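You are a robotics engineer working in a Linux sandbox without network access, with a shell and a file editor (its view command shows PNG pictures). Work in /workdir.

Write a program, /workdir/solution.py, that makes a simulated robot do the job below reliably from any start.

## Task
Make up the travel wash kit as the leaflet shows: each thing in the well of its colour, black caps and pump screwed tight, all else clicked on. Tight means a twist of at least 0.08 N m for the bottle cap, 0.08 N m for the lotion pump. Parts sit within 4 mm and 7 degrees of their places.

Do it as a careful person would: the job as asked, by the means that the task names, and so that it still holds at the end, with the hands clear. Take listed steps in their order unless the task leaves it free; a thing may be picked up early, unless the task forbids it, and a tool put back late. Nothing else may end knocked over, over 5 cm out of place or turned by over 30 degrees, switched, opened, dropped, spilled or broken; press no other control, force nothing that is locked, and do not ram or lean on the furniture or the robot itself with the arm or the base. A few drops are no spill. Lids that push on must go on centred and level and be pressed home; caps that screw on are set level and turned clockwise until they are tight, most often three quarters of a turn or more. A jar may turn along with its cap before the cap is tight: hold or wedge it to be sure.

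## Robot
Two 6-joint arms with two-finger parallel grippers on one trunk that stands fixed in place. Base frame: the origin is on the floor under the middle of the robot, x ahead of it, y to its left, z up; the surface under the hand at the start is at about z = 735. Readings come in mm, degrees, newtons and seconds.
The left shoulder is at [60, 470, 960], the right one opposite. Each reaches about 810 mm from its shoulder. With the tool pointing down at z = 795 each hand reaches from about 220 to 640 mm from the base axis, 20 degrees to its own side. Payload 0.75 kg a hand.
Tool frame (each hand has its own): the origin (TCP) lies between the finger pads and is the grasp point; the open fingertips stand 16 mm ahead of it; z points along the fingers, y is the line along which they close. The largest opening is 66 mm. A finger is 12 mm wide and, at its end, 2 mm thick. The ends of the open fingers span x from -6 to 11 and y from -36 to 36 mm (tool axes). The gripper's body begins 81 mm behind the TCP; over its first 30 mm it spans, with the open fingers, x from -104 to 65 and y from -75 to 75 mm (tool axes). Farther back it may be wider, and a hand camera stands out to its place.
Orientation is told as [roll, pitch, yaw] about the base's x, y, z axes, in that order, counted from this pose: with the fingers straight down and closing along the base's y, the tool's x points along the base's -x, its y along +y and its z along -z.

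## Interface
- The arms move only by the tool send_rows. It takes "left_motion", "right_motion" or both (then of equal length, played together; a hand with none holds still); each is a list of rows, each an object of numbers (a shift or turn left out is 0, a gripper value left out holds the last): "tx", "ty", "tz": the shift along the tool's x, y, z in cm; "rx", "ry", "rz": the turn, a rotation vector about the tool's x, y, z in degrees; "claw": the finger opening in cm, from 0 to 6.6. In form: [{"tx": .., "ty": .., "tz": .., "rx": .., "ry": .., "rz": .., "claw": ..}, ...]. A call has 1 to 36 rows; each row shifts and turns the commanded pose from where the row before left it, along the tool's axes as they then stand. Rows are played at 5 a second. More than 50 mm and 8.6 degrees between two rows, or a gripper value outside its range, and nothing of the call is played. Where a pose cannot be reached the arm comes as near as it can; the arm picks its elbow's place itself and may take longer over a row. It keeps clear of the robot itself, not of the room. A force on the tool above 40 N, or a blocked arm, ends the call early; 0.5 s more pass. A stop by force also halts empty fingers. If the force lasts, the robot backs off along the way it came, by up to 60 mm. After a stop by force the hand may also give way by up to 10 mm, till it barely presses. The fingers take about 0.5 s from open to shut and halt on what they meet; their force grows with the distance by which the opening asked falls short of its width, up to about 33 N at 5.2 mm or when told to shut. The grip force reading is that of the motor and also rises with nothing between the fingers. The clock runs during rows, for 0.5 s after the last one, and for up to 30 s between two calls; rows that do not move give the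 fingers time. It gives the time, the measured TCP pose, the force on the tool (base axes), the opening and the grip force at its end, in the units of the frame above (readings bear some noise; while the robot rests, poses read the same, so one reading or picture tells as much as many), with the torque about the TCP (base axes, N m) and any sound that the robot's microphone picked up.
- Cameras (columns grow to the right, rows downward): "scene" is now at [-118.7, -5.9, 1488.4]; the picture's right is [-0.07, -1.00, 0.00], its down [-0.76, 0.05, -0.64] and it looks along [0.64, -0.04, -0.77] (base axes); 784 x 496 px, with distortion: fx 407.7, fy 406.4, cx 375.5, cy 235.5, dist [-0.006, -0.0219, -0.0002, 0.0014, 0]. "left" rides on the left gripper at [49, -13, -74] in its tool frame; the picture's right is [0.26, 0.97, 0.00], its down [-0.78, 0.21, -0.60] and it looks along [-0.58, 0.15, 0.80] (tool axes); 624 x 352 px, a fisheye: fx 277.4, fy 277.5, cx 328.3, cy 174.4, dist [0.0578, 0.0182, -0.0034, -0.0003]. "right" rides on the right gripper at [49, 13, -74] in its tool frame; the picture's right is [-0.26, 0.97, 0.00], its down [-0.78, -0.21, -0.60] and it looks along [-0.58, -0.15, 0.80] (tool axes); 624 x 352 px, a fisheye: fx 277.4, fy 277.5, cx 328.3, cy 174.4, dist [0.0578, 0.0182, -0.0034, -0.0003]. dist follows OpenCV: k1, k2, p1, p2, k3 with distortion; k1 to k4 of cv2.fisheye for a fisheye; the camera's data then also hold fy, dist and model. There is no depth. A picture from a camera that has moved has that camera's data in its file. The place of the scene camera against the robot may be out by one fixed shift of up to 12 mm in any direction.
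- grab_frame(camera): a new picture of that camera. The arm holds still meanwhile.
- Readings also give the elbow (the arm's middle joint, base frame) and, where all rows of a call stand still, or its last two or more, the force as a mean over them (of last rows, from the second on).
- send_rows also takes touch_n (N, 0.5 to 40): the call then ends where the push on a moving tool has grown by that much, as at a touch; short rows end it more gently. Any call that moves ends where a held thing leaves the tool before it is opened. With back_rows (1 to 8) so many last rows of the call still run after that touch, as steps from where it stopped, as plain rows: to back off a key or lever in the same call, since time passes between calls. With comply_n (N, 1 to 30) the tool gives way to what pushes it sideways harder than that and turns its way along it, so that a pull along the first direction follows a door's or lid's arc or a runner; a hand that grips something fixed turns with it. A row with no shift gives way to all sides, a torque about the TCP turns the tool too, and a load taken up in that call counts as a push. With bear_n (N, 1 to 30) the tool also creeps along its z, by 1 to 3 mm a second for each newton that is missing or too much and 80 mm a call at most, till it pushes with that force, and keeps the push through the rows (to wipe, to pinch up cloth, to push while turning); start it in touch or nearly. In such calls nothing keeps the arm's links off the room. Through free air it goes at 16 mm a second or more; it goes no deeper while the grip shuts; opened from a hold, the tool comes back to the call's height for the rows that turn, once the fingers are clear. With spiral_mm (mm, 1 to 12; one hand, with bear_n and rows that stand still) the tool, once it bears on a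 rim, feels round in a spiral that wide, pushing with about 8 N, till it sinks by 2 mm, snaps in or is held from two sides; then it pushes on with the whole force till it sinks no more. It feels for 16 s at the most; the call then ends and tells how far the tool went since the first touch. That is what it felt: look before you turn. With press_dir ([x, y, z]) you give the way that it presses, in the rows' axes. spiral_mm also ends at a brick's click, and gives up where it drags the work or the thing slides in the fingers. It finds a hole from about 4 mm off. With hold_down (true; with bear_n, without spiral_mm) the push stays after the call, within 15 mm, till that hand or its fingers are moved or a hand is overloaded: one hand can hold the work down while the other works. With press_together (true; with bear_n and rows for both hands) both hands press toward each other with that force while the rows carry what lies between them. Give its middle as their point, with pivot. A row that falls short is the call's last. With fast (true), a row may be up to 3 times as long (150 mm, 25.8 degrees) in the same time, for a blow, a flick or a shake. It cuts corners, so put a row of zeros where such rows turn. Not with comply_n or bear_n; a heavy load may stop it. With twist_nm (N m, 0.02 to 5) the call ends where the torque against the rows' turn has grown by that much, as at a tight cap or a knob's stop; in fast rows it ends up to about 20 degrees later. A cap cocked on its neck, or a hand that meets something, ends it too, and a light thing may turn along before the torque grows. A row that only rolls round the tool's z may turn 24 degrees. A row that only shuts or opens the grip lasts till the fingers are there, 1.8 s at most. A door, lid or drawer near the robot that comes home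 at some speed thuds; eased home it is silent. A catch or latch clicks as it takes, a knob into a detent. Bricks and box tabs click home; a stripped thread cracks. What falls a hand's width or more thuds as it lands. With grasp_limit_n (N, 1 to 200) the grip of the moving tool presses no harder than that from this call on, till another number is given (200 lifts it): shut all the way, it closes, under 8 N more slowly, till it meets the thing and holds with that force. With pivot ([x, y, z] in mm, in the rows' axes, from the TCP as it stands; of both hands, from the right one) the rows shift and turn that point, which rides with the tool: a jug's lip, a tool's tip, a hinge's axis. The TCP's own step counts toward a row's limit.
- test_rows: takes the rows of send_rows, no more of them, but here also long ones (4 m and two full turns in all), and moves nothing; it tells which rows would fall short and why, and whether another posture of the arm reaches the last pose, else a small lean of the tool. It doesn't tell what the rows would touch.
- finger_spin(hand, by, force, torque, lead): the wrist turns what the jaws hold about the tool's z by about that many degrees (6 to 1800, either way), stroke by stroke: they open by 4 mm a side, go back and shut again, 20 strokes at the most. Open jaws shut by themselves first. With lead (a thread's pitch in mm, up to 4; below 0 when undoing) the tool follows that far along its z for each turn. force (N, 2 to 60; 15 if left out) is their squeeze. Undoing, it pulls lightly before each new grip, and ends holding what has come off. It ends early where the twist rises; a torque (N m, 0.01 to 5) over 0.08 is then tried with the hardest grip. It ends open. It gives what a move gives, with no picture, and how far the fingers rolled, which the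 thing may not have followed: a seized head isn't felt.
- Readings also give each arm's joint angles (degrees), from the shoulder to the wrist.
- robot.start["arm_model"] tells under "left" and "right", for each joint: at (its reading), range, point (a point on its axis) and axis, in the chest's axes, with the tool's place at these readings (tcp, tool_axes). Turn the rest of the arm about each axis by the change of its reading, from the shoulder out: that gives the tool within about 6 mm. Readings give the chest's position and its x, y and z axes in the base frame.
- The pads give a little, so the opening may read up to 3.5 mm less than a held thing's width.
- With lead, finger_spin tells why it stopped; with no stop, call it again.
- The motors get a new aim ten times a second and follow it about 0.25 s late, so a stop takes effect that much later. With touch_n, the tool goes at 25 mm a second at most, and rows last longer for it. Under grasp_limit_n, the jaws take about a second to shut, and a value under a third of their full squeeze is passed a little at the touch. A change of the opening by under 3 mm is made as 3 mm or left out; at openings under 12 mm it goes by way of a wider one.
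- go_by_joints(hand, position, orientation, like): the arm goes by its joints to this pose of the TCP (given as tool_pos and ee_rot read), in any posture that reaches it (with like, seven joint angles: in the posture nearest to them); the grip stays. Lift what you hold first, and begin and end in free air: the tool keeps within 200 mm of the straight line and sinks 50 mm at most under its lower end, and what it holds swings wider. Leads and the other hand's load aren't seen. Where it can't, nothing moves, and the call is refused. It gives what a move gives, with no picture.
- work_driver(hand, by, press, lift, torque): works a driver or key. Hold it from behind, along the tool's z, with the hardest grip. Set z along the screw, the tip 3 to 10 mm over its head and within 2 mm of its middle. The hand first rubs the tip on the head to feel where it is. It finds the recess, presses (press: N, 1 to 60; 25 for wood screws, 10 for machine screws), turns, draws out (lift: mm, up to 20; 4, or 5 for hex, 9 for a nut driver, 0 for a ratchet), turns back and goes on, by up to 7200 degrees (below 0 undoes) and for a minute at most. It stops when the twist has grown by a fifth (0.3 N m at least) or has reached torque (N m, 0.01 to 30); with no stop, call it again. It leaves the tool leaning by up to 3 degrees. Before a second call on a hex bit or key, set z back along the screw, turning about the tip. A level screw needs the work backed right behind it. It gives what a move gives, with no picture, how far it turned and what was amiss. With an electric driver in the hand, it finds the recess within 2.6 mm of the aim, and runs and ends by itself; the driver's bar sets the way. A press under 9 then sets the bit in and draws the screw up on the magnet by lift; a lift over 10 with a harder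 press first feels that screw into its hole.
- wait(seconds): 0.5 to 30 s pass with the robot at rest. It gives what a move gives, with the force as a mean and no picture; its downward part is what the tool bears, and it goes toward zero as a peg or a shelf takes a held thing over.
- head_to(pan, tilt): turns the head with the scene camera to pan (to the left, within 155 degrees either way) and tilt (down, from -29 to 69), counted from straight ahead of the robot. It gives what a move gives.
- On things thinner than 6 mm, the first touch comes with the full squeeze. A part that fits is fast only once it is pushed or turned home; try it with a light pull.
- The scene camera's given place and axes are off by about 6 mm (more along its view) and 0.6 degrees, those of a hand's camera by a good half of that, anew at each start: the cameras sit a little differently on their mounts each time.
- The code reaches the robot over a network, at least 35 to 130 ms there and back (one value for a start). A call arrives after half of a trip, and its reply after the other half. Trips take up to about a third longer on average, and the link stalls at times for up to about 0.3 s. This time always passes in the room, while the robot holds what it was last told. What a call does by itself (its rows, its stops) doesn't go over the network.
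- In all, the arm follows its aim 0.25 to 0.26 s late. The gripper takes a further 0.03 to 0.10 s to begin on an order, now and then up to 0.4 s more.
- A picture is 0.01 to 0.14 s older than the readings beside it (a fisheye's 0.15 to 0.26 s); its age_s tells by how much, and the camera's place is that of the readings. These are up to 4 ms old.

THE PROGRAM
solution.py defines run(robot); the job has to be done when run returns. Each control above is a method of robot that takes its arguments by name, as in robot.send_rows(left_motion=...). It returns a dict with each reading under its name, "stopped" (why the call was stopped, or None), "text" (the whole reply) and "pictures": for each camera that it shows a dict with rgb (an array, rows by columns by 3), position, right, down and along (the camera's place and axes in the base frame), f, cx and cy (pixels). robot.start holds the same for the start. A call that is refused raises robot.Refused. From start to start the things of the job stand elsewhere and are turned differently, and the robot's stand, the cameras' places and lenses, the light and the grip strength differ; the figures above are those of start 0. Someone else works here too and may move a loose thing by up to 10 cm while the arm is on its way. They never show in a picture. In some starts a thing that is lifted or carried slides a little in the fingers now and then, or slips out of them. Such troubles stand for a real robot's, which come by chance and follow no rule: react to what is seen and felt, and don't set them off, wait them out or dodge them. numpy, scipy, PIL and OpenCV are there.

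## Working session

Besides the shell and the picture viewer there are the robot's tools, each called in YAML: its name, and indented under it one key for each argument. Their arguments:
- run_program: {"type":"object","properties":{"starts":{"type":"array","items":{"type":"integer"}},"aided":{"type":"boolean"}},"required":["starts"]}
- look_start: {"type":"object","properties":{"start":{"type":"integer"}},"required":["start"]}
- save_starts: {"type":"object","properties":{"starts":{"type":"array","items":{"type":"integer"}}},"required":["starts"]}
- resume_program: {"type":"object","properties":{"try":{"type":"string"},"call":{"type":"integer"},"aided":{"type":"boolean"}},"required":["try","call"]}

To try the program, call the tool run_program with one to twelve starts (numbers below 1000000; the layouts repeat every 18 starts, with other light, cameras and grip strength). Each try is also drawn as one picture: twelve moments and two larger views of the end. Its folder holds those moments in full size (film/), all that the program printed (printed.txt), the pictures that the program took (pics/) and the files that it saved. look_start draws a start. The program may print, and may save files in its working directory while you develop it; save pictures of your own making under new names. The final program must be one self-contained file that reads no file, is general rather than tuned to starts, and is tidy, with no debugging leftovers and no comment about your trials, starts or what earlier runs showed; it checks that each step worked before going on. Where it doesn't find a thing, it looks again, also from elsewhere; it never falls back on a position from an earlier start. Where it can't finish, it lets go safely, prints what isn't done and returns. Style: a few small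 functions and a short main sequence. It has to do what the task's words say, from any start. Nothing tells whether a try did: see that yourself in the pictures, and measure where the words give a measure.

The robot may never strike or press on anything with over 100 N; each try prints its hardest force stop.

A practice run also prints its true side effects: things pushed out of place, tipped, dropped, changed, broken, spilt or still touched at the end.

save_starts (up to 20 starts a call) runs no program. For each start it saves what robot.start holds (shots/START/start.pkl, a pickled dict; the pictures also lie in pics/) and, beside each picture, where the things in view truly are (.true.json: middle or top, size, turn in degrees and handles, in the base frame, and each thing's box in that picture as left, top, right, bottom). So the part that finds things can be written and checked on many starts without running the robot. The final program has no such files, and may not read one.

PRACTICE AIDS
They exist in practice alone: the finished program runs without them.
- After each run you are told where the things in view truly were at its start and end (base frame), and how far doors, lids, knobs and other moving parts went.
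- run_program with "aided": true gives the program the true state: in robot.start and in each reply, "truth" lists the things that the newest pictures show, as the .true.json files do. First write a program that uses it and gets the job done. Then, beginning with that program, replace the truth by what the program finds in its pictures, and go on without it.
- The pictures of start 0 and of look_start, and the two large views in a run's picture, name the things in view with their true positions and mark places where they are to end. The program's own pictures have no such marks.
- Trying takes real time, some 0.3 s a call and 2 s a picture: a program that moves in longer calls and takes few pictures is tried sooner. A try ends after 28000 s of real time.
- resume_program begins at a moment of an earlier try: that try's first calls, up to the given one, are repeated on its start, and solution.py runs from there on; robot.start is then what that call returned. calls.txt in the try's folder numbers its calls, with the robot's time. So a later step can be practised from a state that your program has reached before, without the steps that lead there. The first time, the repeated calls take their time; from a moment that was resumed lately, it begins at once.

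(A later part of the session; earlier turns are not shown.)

```bash
cd /workdir && cat src/g_arm.py src/h_room.py src/i_calib.py
```

```text
# ---------------------------------------------------------------- one arm
# The motors' readings are off by a few degrees and the joints trail their aims by their friction.
# An Arm learns the first and allows for the second, so that its users deal in true poses only.

ERROR_SPREAD = np.array([2, 1, 1, 4, 3, 4, 0.1, 0.1, 0.3, 3, 3, 3, 0.4, 0.4, 0.4])  # joints, sag, camera mount
FRICTION = np.array([0.15, 0.41, 0.38, 0.15, 0.13, 0.15])  # degrees by which a joint trails
GIVE = np.array([0.3, 0.57, 0.3, 0.5, 0.5, 1.0])  # degrees for each N m
HOME = np.array([0, -8, 108, 0, 80, 0.0])


def rows_between(A, B):
    step = inverse(A) @ B
    n = int(max(gap(A, B) / 48, np.linalg.norm(to_rotvec(step[:3, :3])) / 8.3)) + 1
    poses = [between(A, B, k / n) for k in range(n + 1)]
    steps = [inverse(a) @ b for a, b in zip(poses, poses[1:])]
    return [dict(zip(("tx", "ty", "tz", "rx", "ry", "rz"), map(float, np.r_[s[:3, 3] / 10, to_rotvec(s[:3, :3])])))
            for s in steps]


class Arm:
    def __init__(self, robot, side):
        self.robot, self.side = robot, side
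        self.errors = np.zeros(len(ERROR_SPREAD))
        self.way = np.ones(6)  # the direction in which each joint moved last
        self.signs = np.array([-1, 1, 1, -1, 1, -1]) if side == "left" else np.ones(6)
        self.drift, self.push = np.zeros(3), np.zeros(3)
        self.take(robot.start)
        self.aim = self.read_pose
        self.nominal_mount = inverse(self.read_pose) @ picture_pose(robot.start["pictures"][side])

    def take(self, reply):
        position, rpy, angles = (reply[f"{self.side}_{key}"] for key in ("tool_pos", "ee_rot", "joint angles"))
        self.read_pose = pose(position, Rotation.from_euler("xyz", rpy, degrees=True).as_matrix() @ DOWN)
        angles = np.delete(angles, 2) * self.signs
        exact = backward(self.side, self.read_pose, angles)
        self.read = exact if exact is not None and abs(exact - angles).max() < 1 else angles
        self.width, self.reply = reply[f"{self.side}_grip_width"], reply

    def offsets(self, read, errors):
        sag = (weight_torques(self.side, read) - [0, 8, 4, 0, 0, 0])[[1, 2, 4]] * errors[6:9]
        return errors[:6] + [0, sag[0], sag[1], 0, sag[2], 0]

    def mount(self, errors):
        return pose(errors[9:12]) @ nudged(self.nominal_mount, np.r_[0, 0, 0, errors[12:]])

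    def camera(self, read, errors):
        return forward(self.side, read + self.offsets(read, errors)) @ self.mount(errors)

    @property
    def q(self):
        return self.read + self.offsets(self.read, self.errors)

    @property
    def tool(self):
        return forward(self.side, self.q)

    def look(self):
        view = View(self.robot.grab_frame(camera=self.side)["pictures"][self.side])
        view.T, view.tool, view.read = self.camera(self.read, self.errors), self.tool, self.read
        hide_fingers(view, view.tool, self.width)
        return view

    def lag(self, q):
        """How far each joint comes to rest from its aim."""
        weight = weight_torques(self.side, q)
        return [0, 0.13, 0.055, 0, 0, 0] * weight + [0, 0, 0, 0, 0.28, 0] - self.way * (FRICTION + [0, 0.06 * weight[1], 0, 0, 0, 0])

    def aim_for(self, q):
        """The pose to command so that the joints come to rest at q and the fingertips push with self.push."""
        torques = joint_torques(self.side, q, self.push, apply(forward(self.side, q), FINGERTIP))
        aim = forward(self.side, q - self.offsets(q - self.errors[:6], self.errors) - self.lag(q) + GIVE * torques)
        return shifted(aim, -self.drift)

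    def rows_to(self, q):
        rows = rows_between(self.aim, self.aim_for(q))
        self.aim = self.aim_for(q)
        return rows

    def anchor(self):
        """Commands the aim outright; rows only ever change it, and stops and seeking lose track of it."""
        like = backward(self.side, self.aim, self.read)
        rpy = Rotation.from_matrix(self.aim[:3, :3] @ DOWN).as_euler("xyz", degrees=True)
        try:
            self.take(self.robot.go_by_joints(hand=self.side, position=self.aim[:3, 3].tolist(), orientation=rpy.tolist(),
                                              like=np.insert(like * self.signs, 2, 0).tolist()))
        except self.robot.Refused as refusal:
            print(refusal)

    def send(self, rows, **options):
        """Plays the rows; returns why they were stopped, or None."""
        for k in range(0, len(rows), 36):
            self.take(self.robot.send_rows(**{f"{self.side}_motion": rows[k:k + 36]}, **options))
            if self.reply["stopped"]:
                self.aim = self.read_pose
                return self.reply["stopped"]
        return None

    def follow(self, path, width=None, rest=1, **options):
        """Goes through the joint angles of path, one for each row, taking up a joint's slack where it turns back."""
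        rows, last = [], self.q
        for q in path:
            way = np.where(abs(q - last) > 0.02, np.sign(q - last), self.way)
            turns_back, self.way = (way != self.way)[1:3].any(), way
            rows += (self.rows_to(last) if turns_back else []) + self.rows_to(q)
            last = q
        if width is not None:
            rows[0]["claw"] = float(np.clip(width, 0, 66)) / 10
        return self.send(rows + [{}] * rest, **options)

    def line(self, target, step):
        """Joint angles along the straight line to a tool pose, in steps that grow and shrink smoothly."""
        start, path = self.tool, [self.q]
        angle = np.linalg.norm(to_rotvec(start[:3, :3].T @ target[:3, :3]))
        for share in eased(max(gap(start, target) / step, angle / 5)):
            path.append(backward(self.side, between(start, target, share), path[-1]))
            if path[-1] is None:
                raise Trouble("out of reach")
        return path[1:]

    def move(self, target, step=12.0, **options):
        return self.follow(self.line(target, step), **options)

    def advance(self, target, along, step=4.0, rest=1):
        """Goes on to target with each joint's slack kept where a motion in the direction along puts it."""
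        q = backward(self.side, target, self.q)
        if not within_reach(q):
            raise Trouble("out of reach")
        rate = q - backward(self.side, shifted(target, -unit(along)), q)
        self.way = np.where(abs(rate) > 0.002, np.sign(rate), self.way)
        aim = self.aim_for(q)
        aims = [self.aim] + [between(self.aim, aim, share) for share in eased(gap(self.aim, aim) / step)]
        self.aim = aim
        return self.send(sum(map(rows_between, aims, aims[1:]), []) + [{}] * rest)

    def glide(self, target, along, step=5.0):
        """Advances through free air, and learns from what it misses the target by."""
        if self.advance(target, along, step):
            raise Trouble("the hand met something")
        self.drift = np.clip(self.drift + 0.7 * (self.tool - target)[:3, 3], -6, 6)
        print("      glide miss", self.tool[:3, 3] - target[:3, 3], "drift", self.drift, self.way)  #DBG

    def slant(self, tool):
        """Upward and a little sideways, so that the waist too has its slack taken up on the way down."""
        return Z + 0.12 * unit(np.cross(Z, tool[:3, 3] - SHOULDER[self.side]))


class Trouble(Exception):
    """A step did not work."""


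def eased(steps):
    n = int(1.3 * steps) + 1
    s = np.arange(1, n + 1) / n
    return 0.4 * s + 0.3 * (1 - np.cos(np.pi * s))
# ---------------------------------------------------------------- room for the hand

def lattice(xs, ys, zs, step):
    lines = [np.linspace(a, b, int(abs(b - a) / step) + 2) for a, b in (xs, ys, zs)]
    return np.array([p for p in itertools.product(*lines) if any(v in (ends[0], ends[-1]) for v, ends in zip(p, lines))])


FINGER_SKIN = np.vstack([lattice(np.array([-2, 10]) + s * np.array([-17, 10]), (5 * s, 2 + 22 * s), (17 - 52 * s,) * 2, 11)
                         for s in np.linspace(0, 1, 7)] + [lattice((-25, 25), (5, 34), (-44, -75), 17)])
BODY_SKIN = np.vstack([lattice((-30, 30), (-78, 78), (-77, -111), 16), lattice((30, 69), (-34, 34), (-64, -111), 16),
                       lattice((-108, -35), (-34, 34), (-77, -150), 20), lattice((-44, 44), (-50, 50), (-125, -235), 28)])
FINGER_SKIN = np.unique(FINGER_SKIN, axis=0)
PARKED = {"left": np.array([-12, -30, 125, 0, 85, 0.0]), "right": np.array([12, -30, 125, 0, 85, 0.0])}
FURNITURE = [Thing("table", box(2000, 2000, 0, TABLE_Z), T=pose()), Thing("trunk", box(165, 900, 700, 840), T=pose())]


def hand_skin(width):
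    return np.vstack([finger_points(FINGER_SKIN, width, 1), finger_points(FINGER_SKIN, width, -1), BODY_SKIN])


def clearance(points, obstacles):
    low, high = points.min(0), points.max(0)
    centre, reach = (low + high) / 2, np.linalg.norm(high - low) / 2
    return min((thing.distance(points).min() for thing in obstacles if thing.distance(centre) < reach + 20), default=99.0)


def within_reach(q):
    return q is not None and (q > JOINT_LOW).all() and (q < JOINT_HIGH).all()


def joint_path(side, corners):
    """Joint angles for each row along straight lines between the corners."""
    fine = np.vstack([np.linspace(a, b, 12, endpoint=False) for a, b in zip(corners, corners[1:])] + [corners[-1]])
    poses = [forward(side, q) for q in fine]
    rows = [max(gap(A, B) / 38, np.linalg.norm(to_rotvec(A[:3, :3].T @ B[:3, :3])) / 6.2, abs(a - b).max() / 7) + 1e-6
            for A, B, a, b in zip(poses, poses[1:], fine, fine[1:])]
    along = np.r_[0, np.cumsum(rows)]
    return np.column_stack([np.interp(eased(along[-1]) * along[-1], along, column) for column in fine.T])


def travel(arm, goal, obstacles, load=np.zeros((0, 3)), width=None):
    """Goes to the joint angles goal, drawing up and back as far as needed; load is what it holds, in the tool's frame."""
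    skin = np.vstack([hand_skin(max(arm.width, width or 0)), load])

    def room(q):
        return clearance(apply(forward(arm.side, q), skin), obstacles)

    def drawn_back(q, share):
        return q + share * (HOME - q) * [0, 1, 1, 1, 1, 0]

    needed, options = min(25.0, room(arm.q) - 1, room(goal) - 1), []
    for share in (0, 0.15, 0.3, 0.5, 0.75, 1):
        path = joint_path(arm.side, [arm.q, drawn_back(arm.q, share), drawn_back(goal, share), goal])
        bulge = np.minimum(np.arange(len(path)), np.arange(len(path))[::-1])
        options.append((min(room(q) - min(needed + 4 * k, 25) for q, k in zip(path, bulge)), path))
        if options[-1][0] > 0:
            break
    spare, path = max(options, key=lambda option: option[0])
    print("   travel", arm.side, "share", share, "spare", round(spare, 1), "needed", round(needed, 1), "rows", len(path))  #DBG
    arm.drift = np.zeros(3)
    if spare < -15 or arm.follow(path, width, rest=0):
        raise Trouble("no free way for the hand")
    arm.anchor()


def park(arm, obstacles):
    travel(arm, PARKED[arm.side], obstacles, width=66)
# ---------------------------------------------------------------- learning the arms' errors

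def caddy_viewpoints(arm, caddy, obstacles, n=6):
    """Postures, as unlike each other as can be, from which the hand's camera sees the caddy."""
    found = []
    for yaw, lean, roll, distance in itertools.product((-30, -15, 0, 15, 30), (0, 15, 30), (-55, -25, 0, 25, 55), (220, 270)):
        R = hand_axes(heading(caddy[:3, 3] - SHOULDER[arm.side]) + yaw, lean) @ turn(Z, roll)
        sight = R @ unit(arm.nominal_mount[:3, 2] + 0.15 * Z)
        T = pose(caddy[:3, 3] - distance * sight - R @ arm.nominal_mount[:3, 3], R)
        q = backward(arm.side, T)
        if within_reach(q) and q[4] > 20 and T[2, 3] > TABLE_Z + 150 and clearance(apply(T, hand_skin(66)), obstacles) > 45:
            found.append(q)
    weights = np.array([2, 2, 1.5, 1, 1, 0.5])
    chosen = [min(found, key=lambda q: abs(q[3]) + abs(q[5]))]
    while len(chosen) < n:
        chosen.append(max(found, key=lambda q: min(np.linalg.norm((q - c) * weights) for c in chosen)))
    return chosen[:1] + sorted(chosen[1:], key=lambda q: q[5])


def fingertip_sighting(arm, view):
    """Where the middle between the fingertips lies in the camera's frame."""
    view.clear = np.ones_like(view.clear)
    starts = [view.tool @ pose(step) for step in itertools.product((0, -5, 5), repeat=3)]
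    T, share, _ = best_fit(fit([view], lambda eye: finger_edges(arm.width), view.tool, (4, 4, 4, 0.4, 0.4, 0.4),
                               (12, 8, 5, 3, 2), start=start) for start in starts)
    print("   fingers", arm.width, apply(inverse(view.T) @ T, FINGERTIP), round(share, 2))  #DBG
    return [apply(inverse(view.T) @ T, FINGERTIP)] if share > 0.9 else []


def solve_errors(arms, sightings, fingertips, caddy):
    """Sets the arms' errors so that all sightings agree, and returns the caddy's pose."""
    n = len(ERROR_SPREAD)

    def misfits(x):
        T, out = nudged(caddy, np.r_[x[-3:-1], 0, 0, 0, x[-1]]), [x[:-3], x[-3:] / 30]
        for k, arm in enumerate(arms):
            errors = x[k * n:k * n + n] * ERROR_SPREAD
            for read, seen in sightings[arm]:
                miss = inverse(T) @ arm.camera(read, errors) @ seen
                out += [miss[:3, 3] / 0.5, to_rotvec(miss[:3, :3]) / 0.15]
            out += [(apply(arm.mount(errors), tip) - FINGERTIP) / 0.3 for tip in fingertips[arm]]
        return np.concatenate(out)

    x = least_squares(misfits, np.zeros(n * len(arms) + 3), loss="soft_l1", f_scale=3).x
    for k, arm in enumerate(arms):
        arm.errors = x[k * n:k * n + n] * ERROR_SPREAD
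        print("   errors", arm.side, arm.errors, len(sightings[arm]))  #DBG
    print("   misfit", misfits(x)[2 * n + 3:].std(), abs(misfits(x)[2 * n + 3:]).max())  #DBG
    return nudged(caddy, np.r_[x[-3:-1], 0, 0, 0, x[-1]])


def calibrate(arms, caddy, obstacles):
    """Looks at the caddy from several sides with each hand; returns its true pose."""
    sightings, fingertips = {arm: [] for arm in arms}, {arm: [] for arm in arms}
    for arm in arms:
        for q, width in zip(caddy_viewpoints(arm, caddy, obstacles), (66, 40, 66, 52, 66, 66)):
            travel(arm, q, obstacles, width=width)
            arm.send([{}])
            view = arm.look()
            fingertips[arm] += fingertip_sighting(arm, copy.copy(view))
            T, share, _ = fit_caddy(view, search_caddy(view, caddy, 50, (-6, -3, 0, 3, 6), (0.92, 0.96, 1, 1.04, 1.08)))
            print("   caddy", round(share, 2))  #DBG
            if share > 0.8:
                sightings[arm].append((view.read, inverse(view.T) @ T))
        park(arm, obstacles)
        if len(sightings[arm]) < 3:
            raise Trouble(f"the {arm.side} hand's camera does not find the caddy")
    return solve_errors(arms, sightings, fingertips, caddy)
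```

```bash
cd /workdir && cat src/j_plan.py src/k_bench.py src/l_skills.py
```

```text
# ---------------------------------------------------------------- choosing grips

LEANS = (0, 10, 20, 28, 36, 44, 52)
LYING_LEANS = (40, 50, 60, 70, 80, -40, -50, -60)


@dataclass(eq=False)
class Grip:
    arm: Arm
    lean: float  # of the fingers against the thing's axis; below 0 with the camera on top
    face: float = 0.0  # which way round the thing's axis the fingers point

    def hand(self, thing):
        """The tool's pose in the thing's frame."""
        R = hand_axes(self.face, self.lean)
        height = thing.grip_from + 4.9 * abs(R[2, 0]) + 5.3 * abs(R[2, 2])
        return pose(height * Z - R @ FINGERTIP, R)


def opening(thing):
    return thing.width + 15


def backed(tool, by):
    return tool @ pose(-by * Z)


def spun(T, angle):
    return T @ pose(R=turn(Z, angle))


def posture_cost(side, tools):
    """How awkward the arm's postures are at these tool poses; inf if it can't work there."""
    cost, q = 0.0, np.zeros(6)
    for tool in tools:
        q = backward(side, tool, q)
        if not within_reach(q) or abs(q[4]) < 11:
            return np.inf
        cost = max(cost, (max(0, 58 - q[2]) / 14) ** 2 + (max(0, 26 - abs(q[4])) / 8) ** 2 + (q[3] / 90) ** 2 + (q[5] / 140) ** 2)
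    return cost


def room_cost(tools, width, obstacles):
    skin = hand_skin(width)
    room = min(clearance(apply(tool, skin) + 6 * Z, obstacles) for tool in tools)
    return 12 * np.exp(-room / 5) if room > 2 else np.inf


def best_turn(thing, grip, T, rise, obstacles):
    """The cost of the grip at the thing's pose T and above it, and the best of the poses that are alike to T."""
    options = []
    for angle in range(0, 360, 180 if thing.square else 12):
        tool = spun(T, angle) @ grip.hand(thing)
        tools = [tool, shifted(tool, rise * Z), backed(tool, 30), backed(tool, 60)]
        options.append((posture_cost(grip.arm.side, tools), angle, tools))
    best = (np.inf, T)
    for cost, angle, tools in sorted(options, key=lambda option: option[:2]):
        if cost < best[0] - 0.3:
            best = min(best, (cost + room_cost(tools, opening(thing), obstacles), spun(T, angle)), key=lambda b: b[0])
    return best


def grip_costs(thing, grips, T, rise, obstacles):
    found = {grip: best_turn(thing, grip, T, rise, obstacles) for grip in grips}
    return {grip: option for grip, option in found.items() if option[0] < np.inf}


def cheapest(takes, puts):
    """The grip that suits both ends best: cost, grip, the thing's pose to take it by, its pose when put."""
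    options = [(takes[g][0] + puts[g][0] + (g.lean / 32) ** 2, g, takes[g][1], puts[g][1]) for g in takes if g in puts]
    return min(options, key=lambda option: option[0], default=(np.inf, None, None, None))


def free_spots(obstacles, n=7):
    """Places on the table, some way apart, with the most room round them."""
    grid = plane_grid((170, 330), 10).reshape(-1, 3) + [430, 0, TABLE_Z + 12]
    room = np.min([thing.distance(grid + 0 * Z) for thing in obstacles if thing.name != "table"], axis=0)
    room, spots = np.minimum(room, 70) - 0.03 * np.linalg.norm(grid[:, :2] - [370, 0], axis=1), []
    while len(spots) < n and room.max() > 20:
        spots.append(grid[room.argmax()] - 12 * Z)
        room[np.linalg.norm(grid - spots[-1], axis=1) < 80] = 0
    return spots


def plan_carry(bench, thing):
    """The next carry toward the thing's seat: the arm, its hand's pose on the thing, where the thing goes, whether that is the seat."""
    obstacles = bench.obstacles(thing)
    grips = [Grip(arm, lean, face) for arm in bench.arms for lean in {*LEANS, *(LYING_LEANS if thing.lies else ())}
             for face in ((0, 90) if thing.square else (0,))]
    takes = grip_costs(thing, grips, thing.T, 50, obstacles)
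    puts = grip_costs(thing, grips, bench.seat(thing), bench.entry(thing) + 30, obstacles)
    best = (*cheapest(takes, puts), True)
    if best[0] > 7 and thing.shape.low == 0:
        for spot, yaw in itertools.product(free_spots(obstacles), range(0, 180 if thing.square else 1, 20)):
            rests = grip_costs(thing, {*takes, *puts}, pose(spot, turn(Z, yaw)), 50, obstacles)
            first, second = cheapest(takes, rests), cheapest(rests, puts)
            best = min(best, (first[0] + second[0] + 2, *first[1:], False), key=lambda option: option[0])
    if best[0] == np.inf:
        raise Trouble("no grip reaches both it and its place")
    print("  plan", thing.name, round(best[0], 1), best[1].arm.side, best[1].lean, best[1].face, round(heading(best[2][:3, 0])), round(heading(best[3][:3, 0])), best[3][:3, 3], best[4])  #DBG
    _, grip, start, end, final = best
    spin = inverse(thing.T) @ start
    return grip.arm, spin @ grip.hand(thing), end @ inverse(spin), final


def plan_strokes(bench, thing):
    """The grip that can turn the thing farthest in one stroke, and the spins at which a stroke begins and ends."""
    obstacles, best = bench.obstacles(thing), (0, None, 0, 0)
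    for grip in (Grip(arm, lean) for arm in bench.arms for lean in LEANS):
        costs, last = [], None
        for spin in range(-180, 300, 6):
            tool = spun(pose(thing.T[:3, 3]), spin) @ grip.hand(thing)
            cost = posture_cost(grip.arm.side, [tool, backed(tool, 45)])
            cost += room_cost([tool, backed(tool, 45)], opening(thing), obstacles) if cost < 5 else 0
            q = backward(grip.arm.side, tool)
            smooth = last is not None and cost < 5 and abs(q - last).max() < 20
            costs, last = costs[-24:] + [cost] if smooth else [], q
            span = 6 * (len(costs) - 1)
            if costs and (score := span / (8 + np.mean(costs) + (grip.lean / 32) ** 2)) > best[0]:
                best = (score, grip, spin, spin - span)
    if best[2] - best[3] < 24:
        raise Trouble("no hand has room to turn it")
    print("  strokes", best[1].arm.side, best[1].lean, best[2:])  #DBG
    return best[1:]
# ---------------------------------------------------------------- what is where

class Bench:
    def __init__(self, robot):
        self.robot = robot
        self.arms = [Arm(robot, side) for side in ("left", "right")]
        self.caddy = Thing("caddy", box(*CADDY_HALF, -CADDY_HEIGHT, 0))
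        self.things, self.fixtures = kit(), []

    def obstacles(self, *but):
        return [t for t in [*FURNITURE, self.caddy, *self.fixtures, *self.things] if t.T is not None and t not in but]

    def blockers(self, *but):
        return self.obstacles(*FURNITURE, *self.fixtures, *but)

    def clear_way(self, arm):
        """Parks the other arm."""
        for other in self.arms:
            if other is not arm and abs(other.q - PARKED[other.side]).max() > 10:
                travel(other, PARKED[other.side], self.obstacles(), width=66)

    def seat(self, thing):
        if thing.base:
            return thing.base.T @ pose(thing.level * Z)
        return self.caddy.T @ pose([*WELLS[thing.colour][:2], thing.level])

    def entry(self, thing):
        """How far above its seat the thing meets what is there."""
        seat = self.seat(thing)[:3, 3]
        tops = [apply(t.T, t.shape.high * Z) for t in self.things if t.done]
        return max([self.caddy.T[2, 3]] + [top[2] for top in tops if np.linalg.norm(top[:2] - seat[:2]) < 15]) - seat[2] - thing.shape.low

    def see_caddy(self, view):
        """Brings the caddy, and all that is in it, to where the picture shows it."""
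        prior = pose([*self.caddy.T[:2, 3], TABLE_Z + CADDY_HEIGHT], turn(Z, heading(self.caddy.T[:3, 0])))
        T, share, count = fit_caddy(view, prior, (3, 3, 0.3, 0.1, 0.1, 1), (10, 6, 4, 3, 2), self.blockers(self.caddy))
        step = T @ inverse(self.caddy.T)
        print("      caddy", T[:3, 3] - self.caddy.T[:3, 3], to_rotvec(step[:3, :3]), round(share, 2), count)  #DBG
        if share < 0.7 or count < 30:
            return False
        for thing in [self.caddy] + [t for t in self.things if t.done]:
            thing.T = step @ thing.T
        return True

    def see(self, thing, views, prior, spread, reaches=(6, 4, 3, 2), frame=None):
        """Brings the thing to where the pictures show it; spread is along and about the axes of frame."""
        frame = prior if frame is None else frame
        inner = inverse(frame) @ prior

        def outline(eye):
            return placed(inner, thing.shape.outline(apply(inverse(inner), eye)))

        T, share, count = fit(views, outline, frame, spread, reaches, None, self.blockers(thing), thing.T @ inverse(inner))
        print("      see", thing.name, apply(T, inner[:3, 3]) - prior[:3, 3], to_rotvec(T[:3, :3] @ frame[:3, :3].T), round(share, 2), count, "grow", round(fit.grow, 2))  #DBG
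        draw(views[-1], thing, T @ inner)  #DBG
        if share > 0.55 and count > 15:
            thing.T = T @ inner
        return share > 0.55 and count > 15

    def see_stack(self, thing, view):
        """Brings a thing that is in the caddy, and those under and on it, to where the picture shows them."""
        if thing.base:
            self.see_stack(thing.base, view)
        before, seat = thing.T, self.seat(thing)
        prior = spun(seat, heading((inverse(seat) @ thing.T)[:3, 0]))
        spread = (0.3, 0.3, 0.2, 1, 1, 5 * (thing.shape is HEAD)) if thing.base else (1, 1, 0.2, 0.7, 0.7, thing.square)
        seen = self.see(thing, [view], prior, spread, (8, 6, 4, 3, 2))
        for other in self.things:
            if other.done and other.rests_on(thing):
                other.T = thing.T @ inverse(before) @ other.T
        return seen
# ---------------------------------------------------------------- taking and putting

PITCH, TIGHT = 3.0, 0.12  # of the threads; the twist in N m, beyond the joints' friction, at which a stroke ends


def side_view(arm, tool, obstacles):
    """Joint angles for a look from beside the way in to tool."""
    poses = [shifted(tool @ pose([0, aside, -65]), up * Z) for aside in (45, -45, 0) for up in (10, 30)]
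    costs = [posture_cost(arm.side, [T]) + room_cost([T], 66, obstacles) + 0.5 * k for k, T in enumerate(poses)]
    return backward(arm.side, poses[np.argmin(costs)])


def shut(arm, thing):
    arm.send([{"claw": 0.0}, {}, {}], grasp_limit_n=200)
    if abs(arm.width - thing.width + 1.5) > 4:
        raise Trouble("the fingers did not close on it")


class Hold:
    """A thing in the fingers of an arm, which have centred it and lined it up with their faces."""

    def __init__(self, bench, thing, arm):
        self.bench, self.thing, self.arm = bench, thing, arm
        found = inverse(arm.tool) @ thing.T
        axis = unit(found[:3, 2] * [1, 0, 1])
        self.pinch = pose(FINGERTIP, np.column_stack([np.cross(Y, axis), Y, axis]))
        spin = heading(self.pinch[:3, :3].T @ found[:3, 0])
        height = apply(inverse(found), FINGERTIP)[2]
        origin = apply(found, height * Z) * [1, 0, 1] - height * axis
        self.held = self.first = spun(pose(origin, self.pinch[:3, :3]), 90 * round(spin / 90) if thing.square else spin)

    def check(self, view, spread=(0.4, 0.4, 2, 0.4, 2, 0.3)):
        """Finds how the thing lies in the fingers now."""
        tool = self.arm.tool
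        self.thing.T = tool @ self.held
        if not self.bench.see(self.thing, [view], tool @ self.first, spread, (8, 6, 4, 3, 2), tool @ self.pinch):
            raise Trouble("it slipped in the fingers")
        self.held = inverse(tool) @ self.thing.T

    def tool_for(self, T):
        return T @ inverse(self.held)

    def travel(self, tool):
        load = apply(self.held, self.thing.shape.hull())
        travel(self.arm, backward(self.arm.side, tool), self.bench.obstacles(self.thing), load)

    def let_go(self):
        self.thing.T = self.arm.tool @ self.held
        withdraw(self.arm, self.thing)


def withdraw(arm, thing):
    arm.send([{"claw": opening(thing) / 10}, {}])
    arm.move(backed(arm.tool, 45), 10, rest=2)


def take(bench, thing, arm, hand):
    """Grips the thing with the tool at the pose hand in its frame, and lifts it."""
    prior, views = thing.T, []
    travel(arm, side_view(arm, prior @ hand, bench.obstacles()), bench.obstacles(), width=opening(thing))
    for back in (45, 14, 0):
        views.append(arm.look())
        if not bench.see(thing, views, prior, table_spread(thing, prior), (14, 10, 8, 6, 4, 3, 2) if back > 20 else (6, 4, 3, 2)):
            raise Trouble("it is not where it was")
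        tool = thing.T @ hand
        if back > 20:
            arm.move(backed(tool, back + 10))
        arm.glide(backed(tool, back), tool[:3, 2], 7)
    shut(arm, thing)
    show(arm, "   gripped", tool)  #DBG
    hold = Hold(bench, thing, arm)
    arm.move(shifted(arm.tool, 50 * Z), 8, rest=2)
    hold.check(arm.look(), (0.7, 0.5, 0.7, 0.4, 2, 0.3))
    hold.first = hold.held
    return hold


def set_down(hold, goal):
    """Puts the held thing on the table."""
    arm, tool = hold.arm, hold.tool_for(goal)
    hold.travel(shifted(tool, 35 * Z))
    hold.check(arm.look())
    tool = hold.tool_for(goal)
    for height in (18, 8):
        arm.glide(shifted(tool, height * Z), -Z)
    arm.advance(shifted(tool, -3 * Z), -Z, 2.5)
    show(arm, "   put", tool)  #DBG
    hold.let_go()
    hold.thing.T = pose([*hold.thing.T[:2, 3], goal[2, 3]], goal[:3, :3])


def lower(hold, goal):
    """Lets the held thing into its seat; where it lands on a rim, it is lifted and tried again."""
    bench, thing, arm = hold.bench, hold.thing, hold.arm
    spin, target = heading((inverse(bench.seat(thing)) @ goal)[:3, 0]), hold.tool_for(goal)
    slant, lead = arm.slant(target), bench.entry(thing) - thing.meets

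    def above(height):
        return shifted(target, (thing.meets + height) * Z + min(height, 16) * (slant - Z))

    hold.travel(above(max(lead + 22, 30)))
    heights = [lead + 10, lead + 3] if lead > 12 else []
    for farther in (0, 0, 1.2, -1.2, 0, 2.4, -2.4):
        for height in heights + [15, 9, 5.5, 2.5]:
            if height > 8:
                view = arm.look()
                hold.check(view)
                bench.see_caddy(view)
                if thing.base:
                    bench.see_stack(thing.base, view)
                target = hold.tool_for(spun(bench.seat(thing), spin))
                target = shifted(target, farther * unit((thing.T[:3, 3] - view.eye) * [1, 1, 0]))
            arm.glide(above(height), -slant)
        for height in (*np.arange(thing.meets - 5, thing.rests, -7), thing.rests - 3):
            arm.advance(shifted(target, height * Z), -slant, 2.5)
            show(arm, f"   down {height:.0f}", target)  #DBG
            if arm.tool[2, 3] - target[2, 3] > height + 3:
                break
        if arm.tool[2, 3] - target[2, 3] < thing.rests + 2:
            return target
        snap(arm, "blocked")  #DBG
        arm.move(above(24), 6, rest=2)
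        heights = []
    raise Trouble("it does not go into its seat")


def press(arm, target, forces):
    """Pushes straight down, harder each time, until something snaps; returns whether it did."""
    for force in forces:
        arm.push = -force * Z
        arm.advance(pose([*target[:2, 3], arm.tool[2, 3] - 1], target[:3, :3]), -arm.slant(target), rest=2)
        show(arm, f"   press {force}", target)  #DBG
        arm.drift[:2] += 0.7 * (arm.tool - target)[:2, 3]
        if snapped := any(word in arm.reply["text"] for word in ("snap", "click")):
            break
    arm.push = np.zeros(3)
    arm.advance(pose([*target[:2, 3], arm.tool[2, 3]], target[:3, :3]), -arm.slant(target))
    show(arm, "   eased", target)  #DBG
    return snapped


def screw(bench, thing):
    """Turns the thing clockwise, stroke by stroke, until two strokes in a row end at the twist TIGHT.

    The hand bears down meanwhile, so that the caddy stays where it is.
    """
    grip, first, last = plan_strokes(bench, thing)
    arm, hand, turned, stops = grip.arm, grip.hand(thing), 0.0, 0

    def tool_at(spin, turned):
        height = max(thing.rests - PITCH * turned / 360, 0)
        return spun(pose(bench.seat(thing)[:3, 3] + height * Z), spin) @ hand

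    def swing(start, end, step, turning=0, **options):
        path = [arm.q]
        for spin in np.linspace(start, end, int(abs(end - start) / step) + 2)[1:]:
            path.append(backward(arm.side, tool_at(spin, turned + turning * (start - spin)), path[-1]))
        return arm.follow(path[1:], **options)

    bench.clear_way(arm)
    travel(arm, backward(arm.side, backed(tool_at(first, 0), 45)), bench.obstacles(), width=opening(thing))
    for back in (25, 10, 0):
        if back:
            view = arm.look()
            bench.see_caddy(view)
            bench.see_stack(thing.base, view)
        arm.glide(backed(tool_at(first, 0), back), tool_at(first, 0)[:3, 2], 7)
    while turned < 1500:
        shut(arm, thing)
        show(arm, "   shut", tool_at(first, turned))  #DBG
        arm.push = -8 * Z
        arm.follow([arm.q])
        stopped = swing(first, last, 5, 1, twist_nm=TIGHT)
        stroke = (first - heading((arm.tool @ inverse(hand))[:3, 0]) + 90) % 360 - 90
        turned, stops = turned + stroke, stops + 1 if stopped else 0
        show(arm, f"   stroke {stroke:.0f} {turned:.0f}", tool_at(first - stroke, turned)); tr(bench, thing.name, thing.base.name, "caddy")  #DBG
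        arm.push = np.zeros(3)
        arm.follow([arm.q], rest=0)
        if stops == 2:
            break
        arm.send([{"claw": opening(thing) / 10}])
        swing(first - stroke, first, 7)
        for _ in range(3):
            miss = (arm.tool - tool_at(first, turned))[:3, 3]
            arm.drift += 0.7 * miss
            if np.linalg.norm(miss) < 1.8:
                break
            arm.send(arm.rows_to(backward(arm.side, tool_at(first, turned), arm.q)) + [{}])
    withdraw(arm, thing)
    return stops == 2
```

```bash
cd /workdir && cat dev/x0.py dev/x6.py dev/x8.py dev/lib.py dev/g1.py dev/prep.py dev/build.py; cat tmp/v7.py
```

```text
import pickle, time
np.set_printoptions(precision=2, suppress=True, linewidth=220)
LOG=[]
import builtins
_logf=open('log.txt','a',buffering=1)
def print(*a,**k): builtins.print(*a,**k,file=_logf)
def true_world(truth):
    things=kit(); used=set()
    for th in things:
        for i,t in enumerate(truth):
            if t['name']==th.name and i not in used:
                used.add(i); c=np.array(t['centre'])
                if t['tilt']>45: th.T=pose(c,turn(Z,t['yaw'])@turn(Y,90))@pose(-Z*(th.shape.low+th.shape.high)/2)
                else: th.T=pose([c[0],c[1],TABLE_Z],turn(Z,t['yaw']))
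                break
    t=[t for t in truth if 'caddy' in t['name']][0]
    C=pose(np.array(t['centre'])+[0,0,16],turn(Z,t['yaw']))
    caddy=Thing('caddy',box(115,65,-32,0),T=C)
    leaflet=Thing('leaflet',Solid((0,260,.5,60,60),(330,260,.5,5,125)),T=C@pose([0,70,-32]))
    return things,caddy,leaflet
def show(arm,tag,target=None):
    r=arm.reply; s=arm.side; T=arm.tool
    aimq=backward(s,arm.aim,arm.read)
    txt=[l for l in r['text'].split('\n') if any(w in l.lower() for w in ('sound','click','heard','felt','went','stop','thud','crack'))]
    print(tag,'t',r['time'],'p',T[:3,3],*(('err',T[:3,3]-target[:3,3],to_rotvec(T[:3,:3]@target[:3,:3].T)) if target is not None else ()),'F',np.array(r.get(s+'_mean force',r[s+'_contact_force'])),'M',np.array(r[s+'_moment']),'w',arm.width,r[s+'_grip_force'],r['stopped'] or '')
    LOG.append((tag,dict(side=s,read=arm.read.copy(),q=arm.q,aim=arm.aim.copy(),aimq=aimq,target=target,way=arm.way.copy(),r={k:v for k,v in r.items() if k not in('truth','pictures')})))
def dump(): pickle.dump(SENT,open('sent.pkl','wb')); pickle.dump(LOG,open('log.pkl','wb')); pickle.dump((VIEWS,DRAWN),open('views.pkl','wb'))
NPIC=[0]
def draw(view,thing,T):
    E=placed(T,thing.shape.outline(apply(inverse(T),view.eye))); im=cv2.resize(np.clip((view.rgb[...,::-1]/255)**.75*255,0,255).astype(np.uint8),None,fx=2,fy=2,interpolation=cv2.INTER_CUBIC)
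    uv=view.pixels(E[:,0])*2+.5
    for u in uv: cv2.circle(im,(int(u[0]*16),int(u[1]*16)),10,(255,0,0),-1,cv2.LINE_AA,4)
    c=np.clip(uv.mean(0),[250,220],[998,484]).astype(int) if len(uv) else np.array([624,352])
    im=im[c[1]-220:c[1]+220,c[0]-250:c[0]+250][::-1,::-1].copy(); cv2.putText(im,f'{NPIC[0]} {thing.name}',(4,16),0,.55,(0,255,255),1)
    cv2.imwrite(f'o{NPIC[0]:03d}.jpg',im); DRAWN.append((len(VIEWS)-1,thing.name,T)); print('        ^o',NPIC[0]); NPIC[0]+=1
DRAWN=[]
class Counted:
    def __init__(s,robot,n=0): s.robot=robot; s.start=robot.start; s.Refused=robot.Refused; s.n=n; s.truth=None
    def __getattr__(s,k):
        f=getattr(s.robot,k)
        def g(**kw):
            s.n+=1; r=f(**kw); s.truth=r.get('truth',s.truth)
            if k!='grab_frame':
                for l in r['text'].split('\n'):
                    if not any(l.startswith(w) for w in ('left_','right_','time','chest','head pan','Truly','truly')) and l.strip() and 'joints allow' not in l: print('      TEXT',s.n,l[:260])
            return r
        return g
def save(bench,tag):
    st=dict(n=bench.robot.n,arms=[{k:v for k,v in a.__dict__.items() if k not in('robot','reply')} for a in bench.arms],things=[{k:v for k,v in t.__dict__.items() if k in('T','done')} for t in [bench.caddy]+bench.things],fix=[(t.name,t.shape.rings,t.T) for t in bench.fixtures])
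    pickle.dump(st,open(f'ck{bench.robot.n}.pkl','wb')); print('CHECKPOINT',bench.robot.n,tag,'t',bench.arms[0].reply['time'],bench.arms[1].reply['time'])
def load(robot,path):
    st=pickle.load(open('/workdir/runs/'+path+'.pkl','rb')); b=Bench.__new__(Bench); b.robot=Counted(robot,st['n']); b.arms=[]
    for d in st['arms']:
        a=Arm.__new__(Arm); a.__dict__.update(d); a.robot=b.robot; a.reply=robot.start; b.arms.append(a)
    b.caddy=Thing("caddy", box(*CADDY_HALF, -CADDY_HEIGHT, 0)); b.things=kit(); b.fixtures=[Thing(n,Solid(*r),T=T) for n,r,T in st['fix']]
    if len(st['things'])==17: st['things'].insert(16,{})
    for t,d in zip([b.caddy]+b.things,st['things']): t.__dict__.update(d)
    return b
def aided_start(robot):
    b=Bench(Counted(robot)); b.things,b.caddy,leaflet=true_world(robot.start['truth']); b.fixtures=[leaflet]
    for a in b.arms: park(a,b.obstacles())
    C=calibrate(b.arms,b.caddy.T,b.obstacles()); D=C@inverse(b.caddy.T)
    for t in b.obstacles(*FURNITURE): t.T=D@t.T
    return b
def tell(b,name):
    b.robot.grab_frame(camera='scene'); print('   TRUTH',[(t['name'],t['centre'],t['yaw'],t['tilt'],*([t['size']] if 'brush' in t['name'] else [])) for t in b.robot.truth if name in t['name'] or 'caddy' in t['name']])
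def fetch(b,th):
    while True:
        a,hand,goal,final=plan_carry(b,th); b.clear_way(a)
        h=take(b,th,a,hand)
        if final: return h,goal
        set_down(h,goal)
def do(b,th):
    save(b,th.name); h,goal=fetch(b,th); a=h.arm
    target=lower(h,goal); snap(a,'in')
    if th.fixing=='click': print('snapped',press(a,target,range(6,27,4)))
    h.let_go()
    if th.fixing=='screw':
        save(b,'screw'); print('tight',screw(b,th)); a=[x for x in b.arms if abs(x.q-PARKED[x.side]).max()>10][0]; th.T=b.seat(th)
    th.done=True
    v=a.look(); b.see_caddy(v); b.see_stack(th,v); tell(b,th.name)
VIEWS=[]
_look=Arm.look
def look(self):
    v=_look(self); w=copy.copy(v); w.rgb=np.clip(v.rgb+.5,0,255).astype(np.uint8); w.clear=v.clear.astype(np.uint8); w.n=NPIC[0]; w.side=self.side; VIEWS.append(w.__dict__); return v
Arm.look=look
def snap(a,tag=''):
    v=a.look(); im=cv2.resize(np.clip((v.rgb[...,::-1]/255)**.75*255,0,255).astype(np.uint8),None,fx=2,fy=2,interpolation=cv2.INTER_CUBIC)
    c=np.clip(v.pixels(apply(a.tool,FINGERTIP))*2,[250,220],[998,484]).astype(int)
    im=im[c[1]-220:c[1]+220,c[0]-250:c[0]+250][::-1,::-1].copy(); cv2.putText(im,f'{NPIC[0]} {tag}',(4,16),0,.55,(0,255,255),1)
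    cv2.imwrite(f'o{NPIC[0]:03d}.jpg',im); print('      #o',NPIC[0],tag); NPIC[0]+=1; return v

SENT=[]
_send=Arm.send
def send(self,rows,**o):
    r=_send(self,rows,**o); SENT.append((self.side,'send',self.read.copy(),backward(self.side,self.aim,self.read),self.way.copy(),self.push.copy(),self.width,len(rows))); return r
Arm.send=send
_anchor=Arm.anchor
def anchor(self):
    _anchor(self); SENT.append((self.side,'anchor',self.read.copy(),backward(self.side,self.aim,self.read),self.way.copy(),self.push.copy(),self.width,0))
Arm.anchor=anchor
def tr(b,*names):
    print('   TRUTH',*[f"{t['name'][:12]} {t['centre']} y{t['yaw']} t{t['tilt']};" for t in b.robot.truth if any(n in t['name'] for n in names) and t['centre'][2]>750])
def relocate(b,th):
    for a in b.arms: park(a,b.obstacles())
    b.robot.grab_frame(camera='scene')
    c=[np.array(t['centre']) for t in b.robot.truth if t['name']==th.name and t['centre'][2]<790]
    c=min(c,key=lambda c:np.linalg.norm(c-th.middle))+[5,0,0]
    th.T=shifted(th.T,(c-th.middle)*[1,1,0])
def run(robot):
    b=load(robot,'019_start0/ck667')
    try:
        for th in b.things[9:]:
            try: do(b,th)
            except Trouble as e:
                print('TROUBLE',e)
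                a=[x for x in b.arms if abs(x.q-PARKED[x.side]).max()>10][0]
                if 'where' not in str(e): raise
                a.move(backed(a.tool,50)); relocate(b,th); do(b,th)
        save(b,'end')
        for a in b.arms: park(a,b.obstacles())
        tell(b,'')
    finally: dump()
def spot_view(arm,point,obstacles,distance=300):
    found=[]
    for yaw,lean,roll in itertools.product((-40,-20,0,20,40),(-15,0,15,30),(-30,0,30)):
        R=hand_axes(heading(point-SHOULDER[arm.side])+yaw,lean)@turn(Z,roll)
        sight=R@unit(arm.nominal_mount[:3,2]+0.15*Z)
        T=pose(point-distance*sight-R@arm.nominal_mount[:3,3],R); q=backward(arm.side,T)
        if within_reach(q) and q[4]>20 and T[2,3]>TABLE_Z+150 and clearance(apply(T,hand_skin(66)),obstacles)>45: found.append((lean/15+abs(yaw)/30+abs(roll)/30+max(0,50-q[2])/10,q))
    return min(found,key=lambda f:f[0])[1] if found else None
def run(robot):
    D=dict(scene=[],truth0=robot.start['truth'],start={k:v for k,v in robot.start.items() if k!='truth'})
    b=Bench(Counted(robot)); b.things,b.caddy,leaflet=true_world(robot.start['truth']); b.fixtures=[leaflet]
    for a in b.arms: park(a,b.obstacles())
    def scene():
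        r=robot.grab_frame(camera='scene'); D['scene'].append((r['pictures']['scene'],r['truth']))
    scene()
    for pan,tl in ((0,48),(20,44),(-20,44),(0,48)):
        robot.head_to(pan=pan,tilt=tl); scene()
    try:
        D['caddy']=calibrate(b.arms,b.caddy.T,b.obstacles()); D['errors']=[a.errors for a in b.arms]; D['ncal']=len(VIEWS); D['hand_truth']=[]
        for a,s in zip(b.arms,(1,-1)):
            for x,y in ((600,330),(350,330),(330,80)):
                q=spot_view(a,np.array([x,s*y,TABLE_Z]),b.obstacles())
                if q is None: print('none',x,y); continue
                travel(a,q,b.obstacles()); a.send([{}]); a.look(); D['hand_truth'].append(b.robot.truth)
            park(a,b.obstacles())
    finally:
        pickle.dump(D,open('data.pkl','wb')); dump()
        for _ in range(30): print()
import glob, pickle, sys, time, json
for _f in sorted(glob.glob('/workdir/src/*.py')): exec(compile(open(_f).read(), _f, 'exec'))
sys.path.insert(0,'/workdir/dev')
from mont import mont
np.set_printoptions(precision=2, suppress=True, linewidth=200)
def reading_pose(side, r):
    return pose(r[side+'_tool_pos'], Rotation.from_euler('xyz', r[side+'_ee_rot'], degrees=True).as_matrix() @ DOWN)
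def reading_q(side, r):
    q=np.delete(np.array(r[side+'_joint angles']),2)*([-1,1,1,-1,1,-1] if side=='left' else 1)
    return q
def truth_caddy(truth):
    t=[t for t in truth if 'caddy' in t['name']][0]
    return pose(np.array(t['centre'])+[0,0,16],turn(Z,t['yaw']))
def mkview(d):
    v=View.__new__(View); v.__dict__.update(d); v.rgb=v.rgb.astype(np.float32); v.clear=v.clear.astype(np.float32); return v
def survey_data(S):
    run=sorted(glob.glob(f'/workdir/runs/02[1-9]_start{S}/data.pkl'))[-1][:-9]
    D=pickle.load(open(run+'/data.pkl','rb')); V,_=pickle.load(open(run+'/views.pkl','rb')); D['views']=[mkview(v) for v in V]; return D
def sv(S):
    D=pickle.load(open(f'/workdir/tmp/sv{S}.pkl','rb')); D['views']=[mkview(v) for v in D['views']]; return D
def reg_scene(D,k=1,C=None):
    v=View(D['scene'][k][0])
    G=search_caddy(v,pose([480,0,767],turn(Z,-90)),220,range(-20,21,4),(1,))
    T,share,n=fit_caddy(v,G,(8,8,8,.6,.6,3),(4,3,2,2)); v.T=(D['caddy'] if C is None else C)@inverse(T)@v.T; return v
def overlay(v,edges,scale=2,colour=(255,0,0),im=None):
    if im is None: im=cv2.resize(np.clip((v.rgb[...,::-1]/255)**.8*255,0,255).astype(np.uint8),None,fx=scale,fy=scale,interpolation=cv2.INTER_CUBIC)
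    for u in v.pixels(edges[:,0])*scale+(scale-1)/2: cv2.circle(im,(int(u[0]*16),int(u[1]*16)),12,colour,-1,cv2.LINE_AA,4)
    return im
def true_things(D):
    """things with true poses in the calibrated frame"""
    truth=list(D['truth'])
    for tr in [x[1] for x in D['scene']]+D['hand_truth']:
        for t in tr:
            if not any(t['name']==u['name'] and np.linalg.norm(np.subtract(t['centre'],u['centre']))<5 for u in truth): truth.append(t)
    things=kit(); used=set(); S=D['caddy']@inverse(truth_caddy(truth))
    for th in things:
        for i,t in enumerate(truth):
            if t['name']==th.name and i not in used:
                used.add(i); c=np.array(t['centre'])
                if t['tilt']>45: th.T=S@pose(c,turn(Z,t['yaw'])@turn(Y,90))@pose(-Z*(th.shape.low+th.shape.high)/2)
                else: th.T=S@pose([c[0],c[1],788 if 'head' in th.name else TABLE_Z],turn(Z,t['yaw']))
                th.truth=t; break
    return things
import sys,pickle; sys.path.insert(0,'/workdir/dev')
from lib import *
mode=sys.argv[1]
for S in map(int,sys.argv[2:]):
    D=sv(S); true=true_things(D); sc=reg_scene(D); t0=time.time()
    sc.grey=caddy_grey(sc,D['caddy'])
    for k,v in enumerate(D['views']): v.grey=caddy_grey(D['views'][0 if v.side=='left' else 6],D['caddy'])
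    views=[sc]+(D['views'][12:] if 'h' in mode else [])
    caddy=Thing('caddy',box(115,65,-32,0),T=D['caddy']); L=search_leaflets(sc,caddy.T); known=[caddy]+L[:2]
    print('==',S,[l.T[:2,3] for l in L[:2]])
    things=kit(); out=[]
    for th in sorted(things,key=lambda t:(t.colour in('white','black'),-t.shape.radius*(t.shape.high-t.shape.low))):
        T=search(th,views,known,lying=th.shape is PUMP or th.colour=='mint'); f=search.found
        tr=[t for t in true if t.name==th.name and t.T is not None]
        if T is not None: th.T=T; known.append(th)
        def err(T): return min((np.linalg.norm((T-t.T)[:2,3]) for t in tr),default=-1)
        e=err(f[0][1]) if f else -1; yaw=''
        if th.square and T is not None: yaw=round((heading(T[:3,0])-heading(tr[0].T[:3,0])+90)%180-90)
        wrong=[x[0] for x in f if err(x[1])>15] if tr else [x[0] for x in f[1:]]
        bad=T is None or e>8 or (yaw and abs(yaw)>6) or (wrong and f[0][0]-max(wrong)<.25) or f[0][0]<1.1
        if bad or 'v' in mode: print('  ',th.name,'NONE' if T is None else '','err',round(e,1),yaw,'|',*[f"{x[0]:.2f}({x[2]:.2f},{x[3]:.2f},{x[4]})@{x[1][0,3]:.0f},{x[1][1,3]:.0f}" for x in f[:3]])
    print('   t',round(time.time()-t0,1))
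    if 'p' in mode:
        ims=[]
        for v in views:
            im=None
            for th in known[1:]: im=overlay(v,placed(th.T,th.shape.outline(apply(inverse(th.T),v.eye))),im=im)
            ims.append(im)
        cv2.imwrite('/workdir/tmp/m.png',ims[0][100:720,100:1300])
# recalibrates survey runs offline and caches calibrated views
import sys,pickle,types,io,contextlib; sys.path.insert(0,'/workdir/dev')
from lib import *
for S in map(int,sys.argv[1:]):
    D=survey_data(S); robot=types.SimpleNamespace(start=D['start']); arms=[Arm(robot,s) for s in ('left','right')]
    C=truth_caddy(D['truth0']); sightings,tips={a:[] for a in arms},{a:[] for a in arms}; rel=[]
    buf=io.StringIO()
    with contextlib.redirect_stdout(buf):
        for k,v in enumerate(D['views'][:12]):
            a=arms[k//6]; a.width=(66,40,66,52,66,66)[k%6]
            tips[a]+=fingertip_sighting(a,copy.copy(v))
            T,share,_=fit_caddy(v,search_caddy(v,C,50,(-6,-3,0,3,6),(0.92,0.96,1,1.04,1.08)))
            if share>.8: sightings[a].append((v.read,inverse(v.T)@T))
        C2=solve_errors(arms,sightings,tips,C)
    print(S,buf.getvalue().split('\n')[-2],[len(t) for t in tips.values()],(C2-C)[:3,3],round(heading(C2[:3,0])-heading(C[:3,0]),2))
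    for k,v in enumerate(D['views']):
        a=arms[v.side=='right']; v.T=a.camera(v.read,a.errors); v.tool=forward(a.side,v.read+a.offsets(v.read,a.errors)); hide_fingers(v,v.tool,(66,40,66,52,66,66)[k%6] if k<12 else 66)
        v.rgb=v.rgb.astype(np.uint8); v.clear=v.clear.astype(np.uint8)
    pickle.dump(dict(views=[v.__dict__ for v in D['views']],caddy=C2,truth=D['truth0'],scene=D['scene'],errors=[a.errors for a in arms],start=D['start'],hand_truth=D['hand_truth']),open(f'/workdir/tmp/sv{S}.pkl','wb'))
import glob,sys
parts=[open(f).read().rstrip('\n') for f in sorted(glob.glob('/workdir/src/*.py'))]+[open('/workdir/dev/'+f+'.py').read() for f in sys.argv[1:] if f!='final']
s='\n\n\n'.join(parts)+'\n'
if 'final' in sys.argv: s=''.join(l for l in s.splitlines(True) if '#DBG' not in l)
compile(s,'solution.py','exec'); open('/workdir/solution.py','w').write(s); print(len(s.splitlines()),'lines')
import sys,pickle; sys.path.insert(0,'/workdir/dev')
from lib import *
rows=[]
for S,dy in ((18,374),(20,322),(22,425),(25,None)):
    D=sv(S); true=true_things(D); sc=reg_scene(D); sc.grey=caddy_grey(sc,D['caddy'])
    for k,v in enumerate(D['views']): v.grey=caddy_grey(D['views'][0 if v.side=='left' else 6],D['caddy'])
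    L=search_leaflets(sc,D['caddy']); x0=L[0].T[0,3]; yn=L[1].T[1,3]
    pts=[t.middle for t in true if t.name in('bottle cap','pot lid')]+[true[3].middle]+[np.array([x0-238,yn-290+68*k,740]) for k in (0,1)]
    row=[]
    for p in pts:
        vs=[sc]+sorted([v for v in D['views'][12:] if v.sees(p+np.array([[20,0,0],[-20,0,0],[0,20,0],[0,-20,0],[0,0,0.]])).all()],key=lambda v:np.linalg.norm(v.eye-p))[:1]
        for v in (vs*2)[:2]:
            c=v.pixels(p); r=int(32*v.focal[0]/np.linalg.norm(v.eye-p)); g=np.stack(np.meshgrid(np.linspace(-r,r,110),np.linspace(-r,r,110)),-1)*(1 if v is sc else -1)+c
            a=sample(v.rgb,g)[...,::-1]; b=np.stack([sample(v.likeness[k],g) for k in ('white','white','black')],-1)*255
            row.append(np.vstack([a,b]).astype(np.uint8))
    rows.append(np.hstack(row))
cv2.imwrite('/workdir/tmp/m.png',np.vstack(rows))
```

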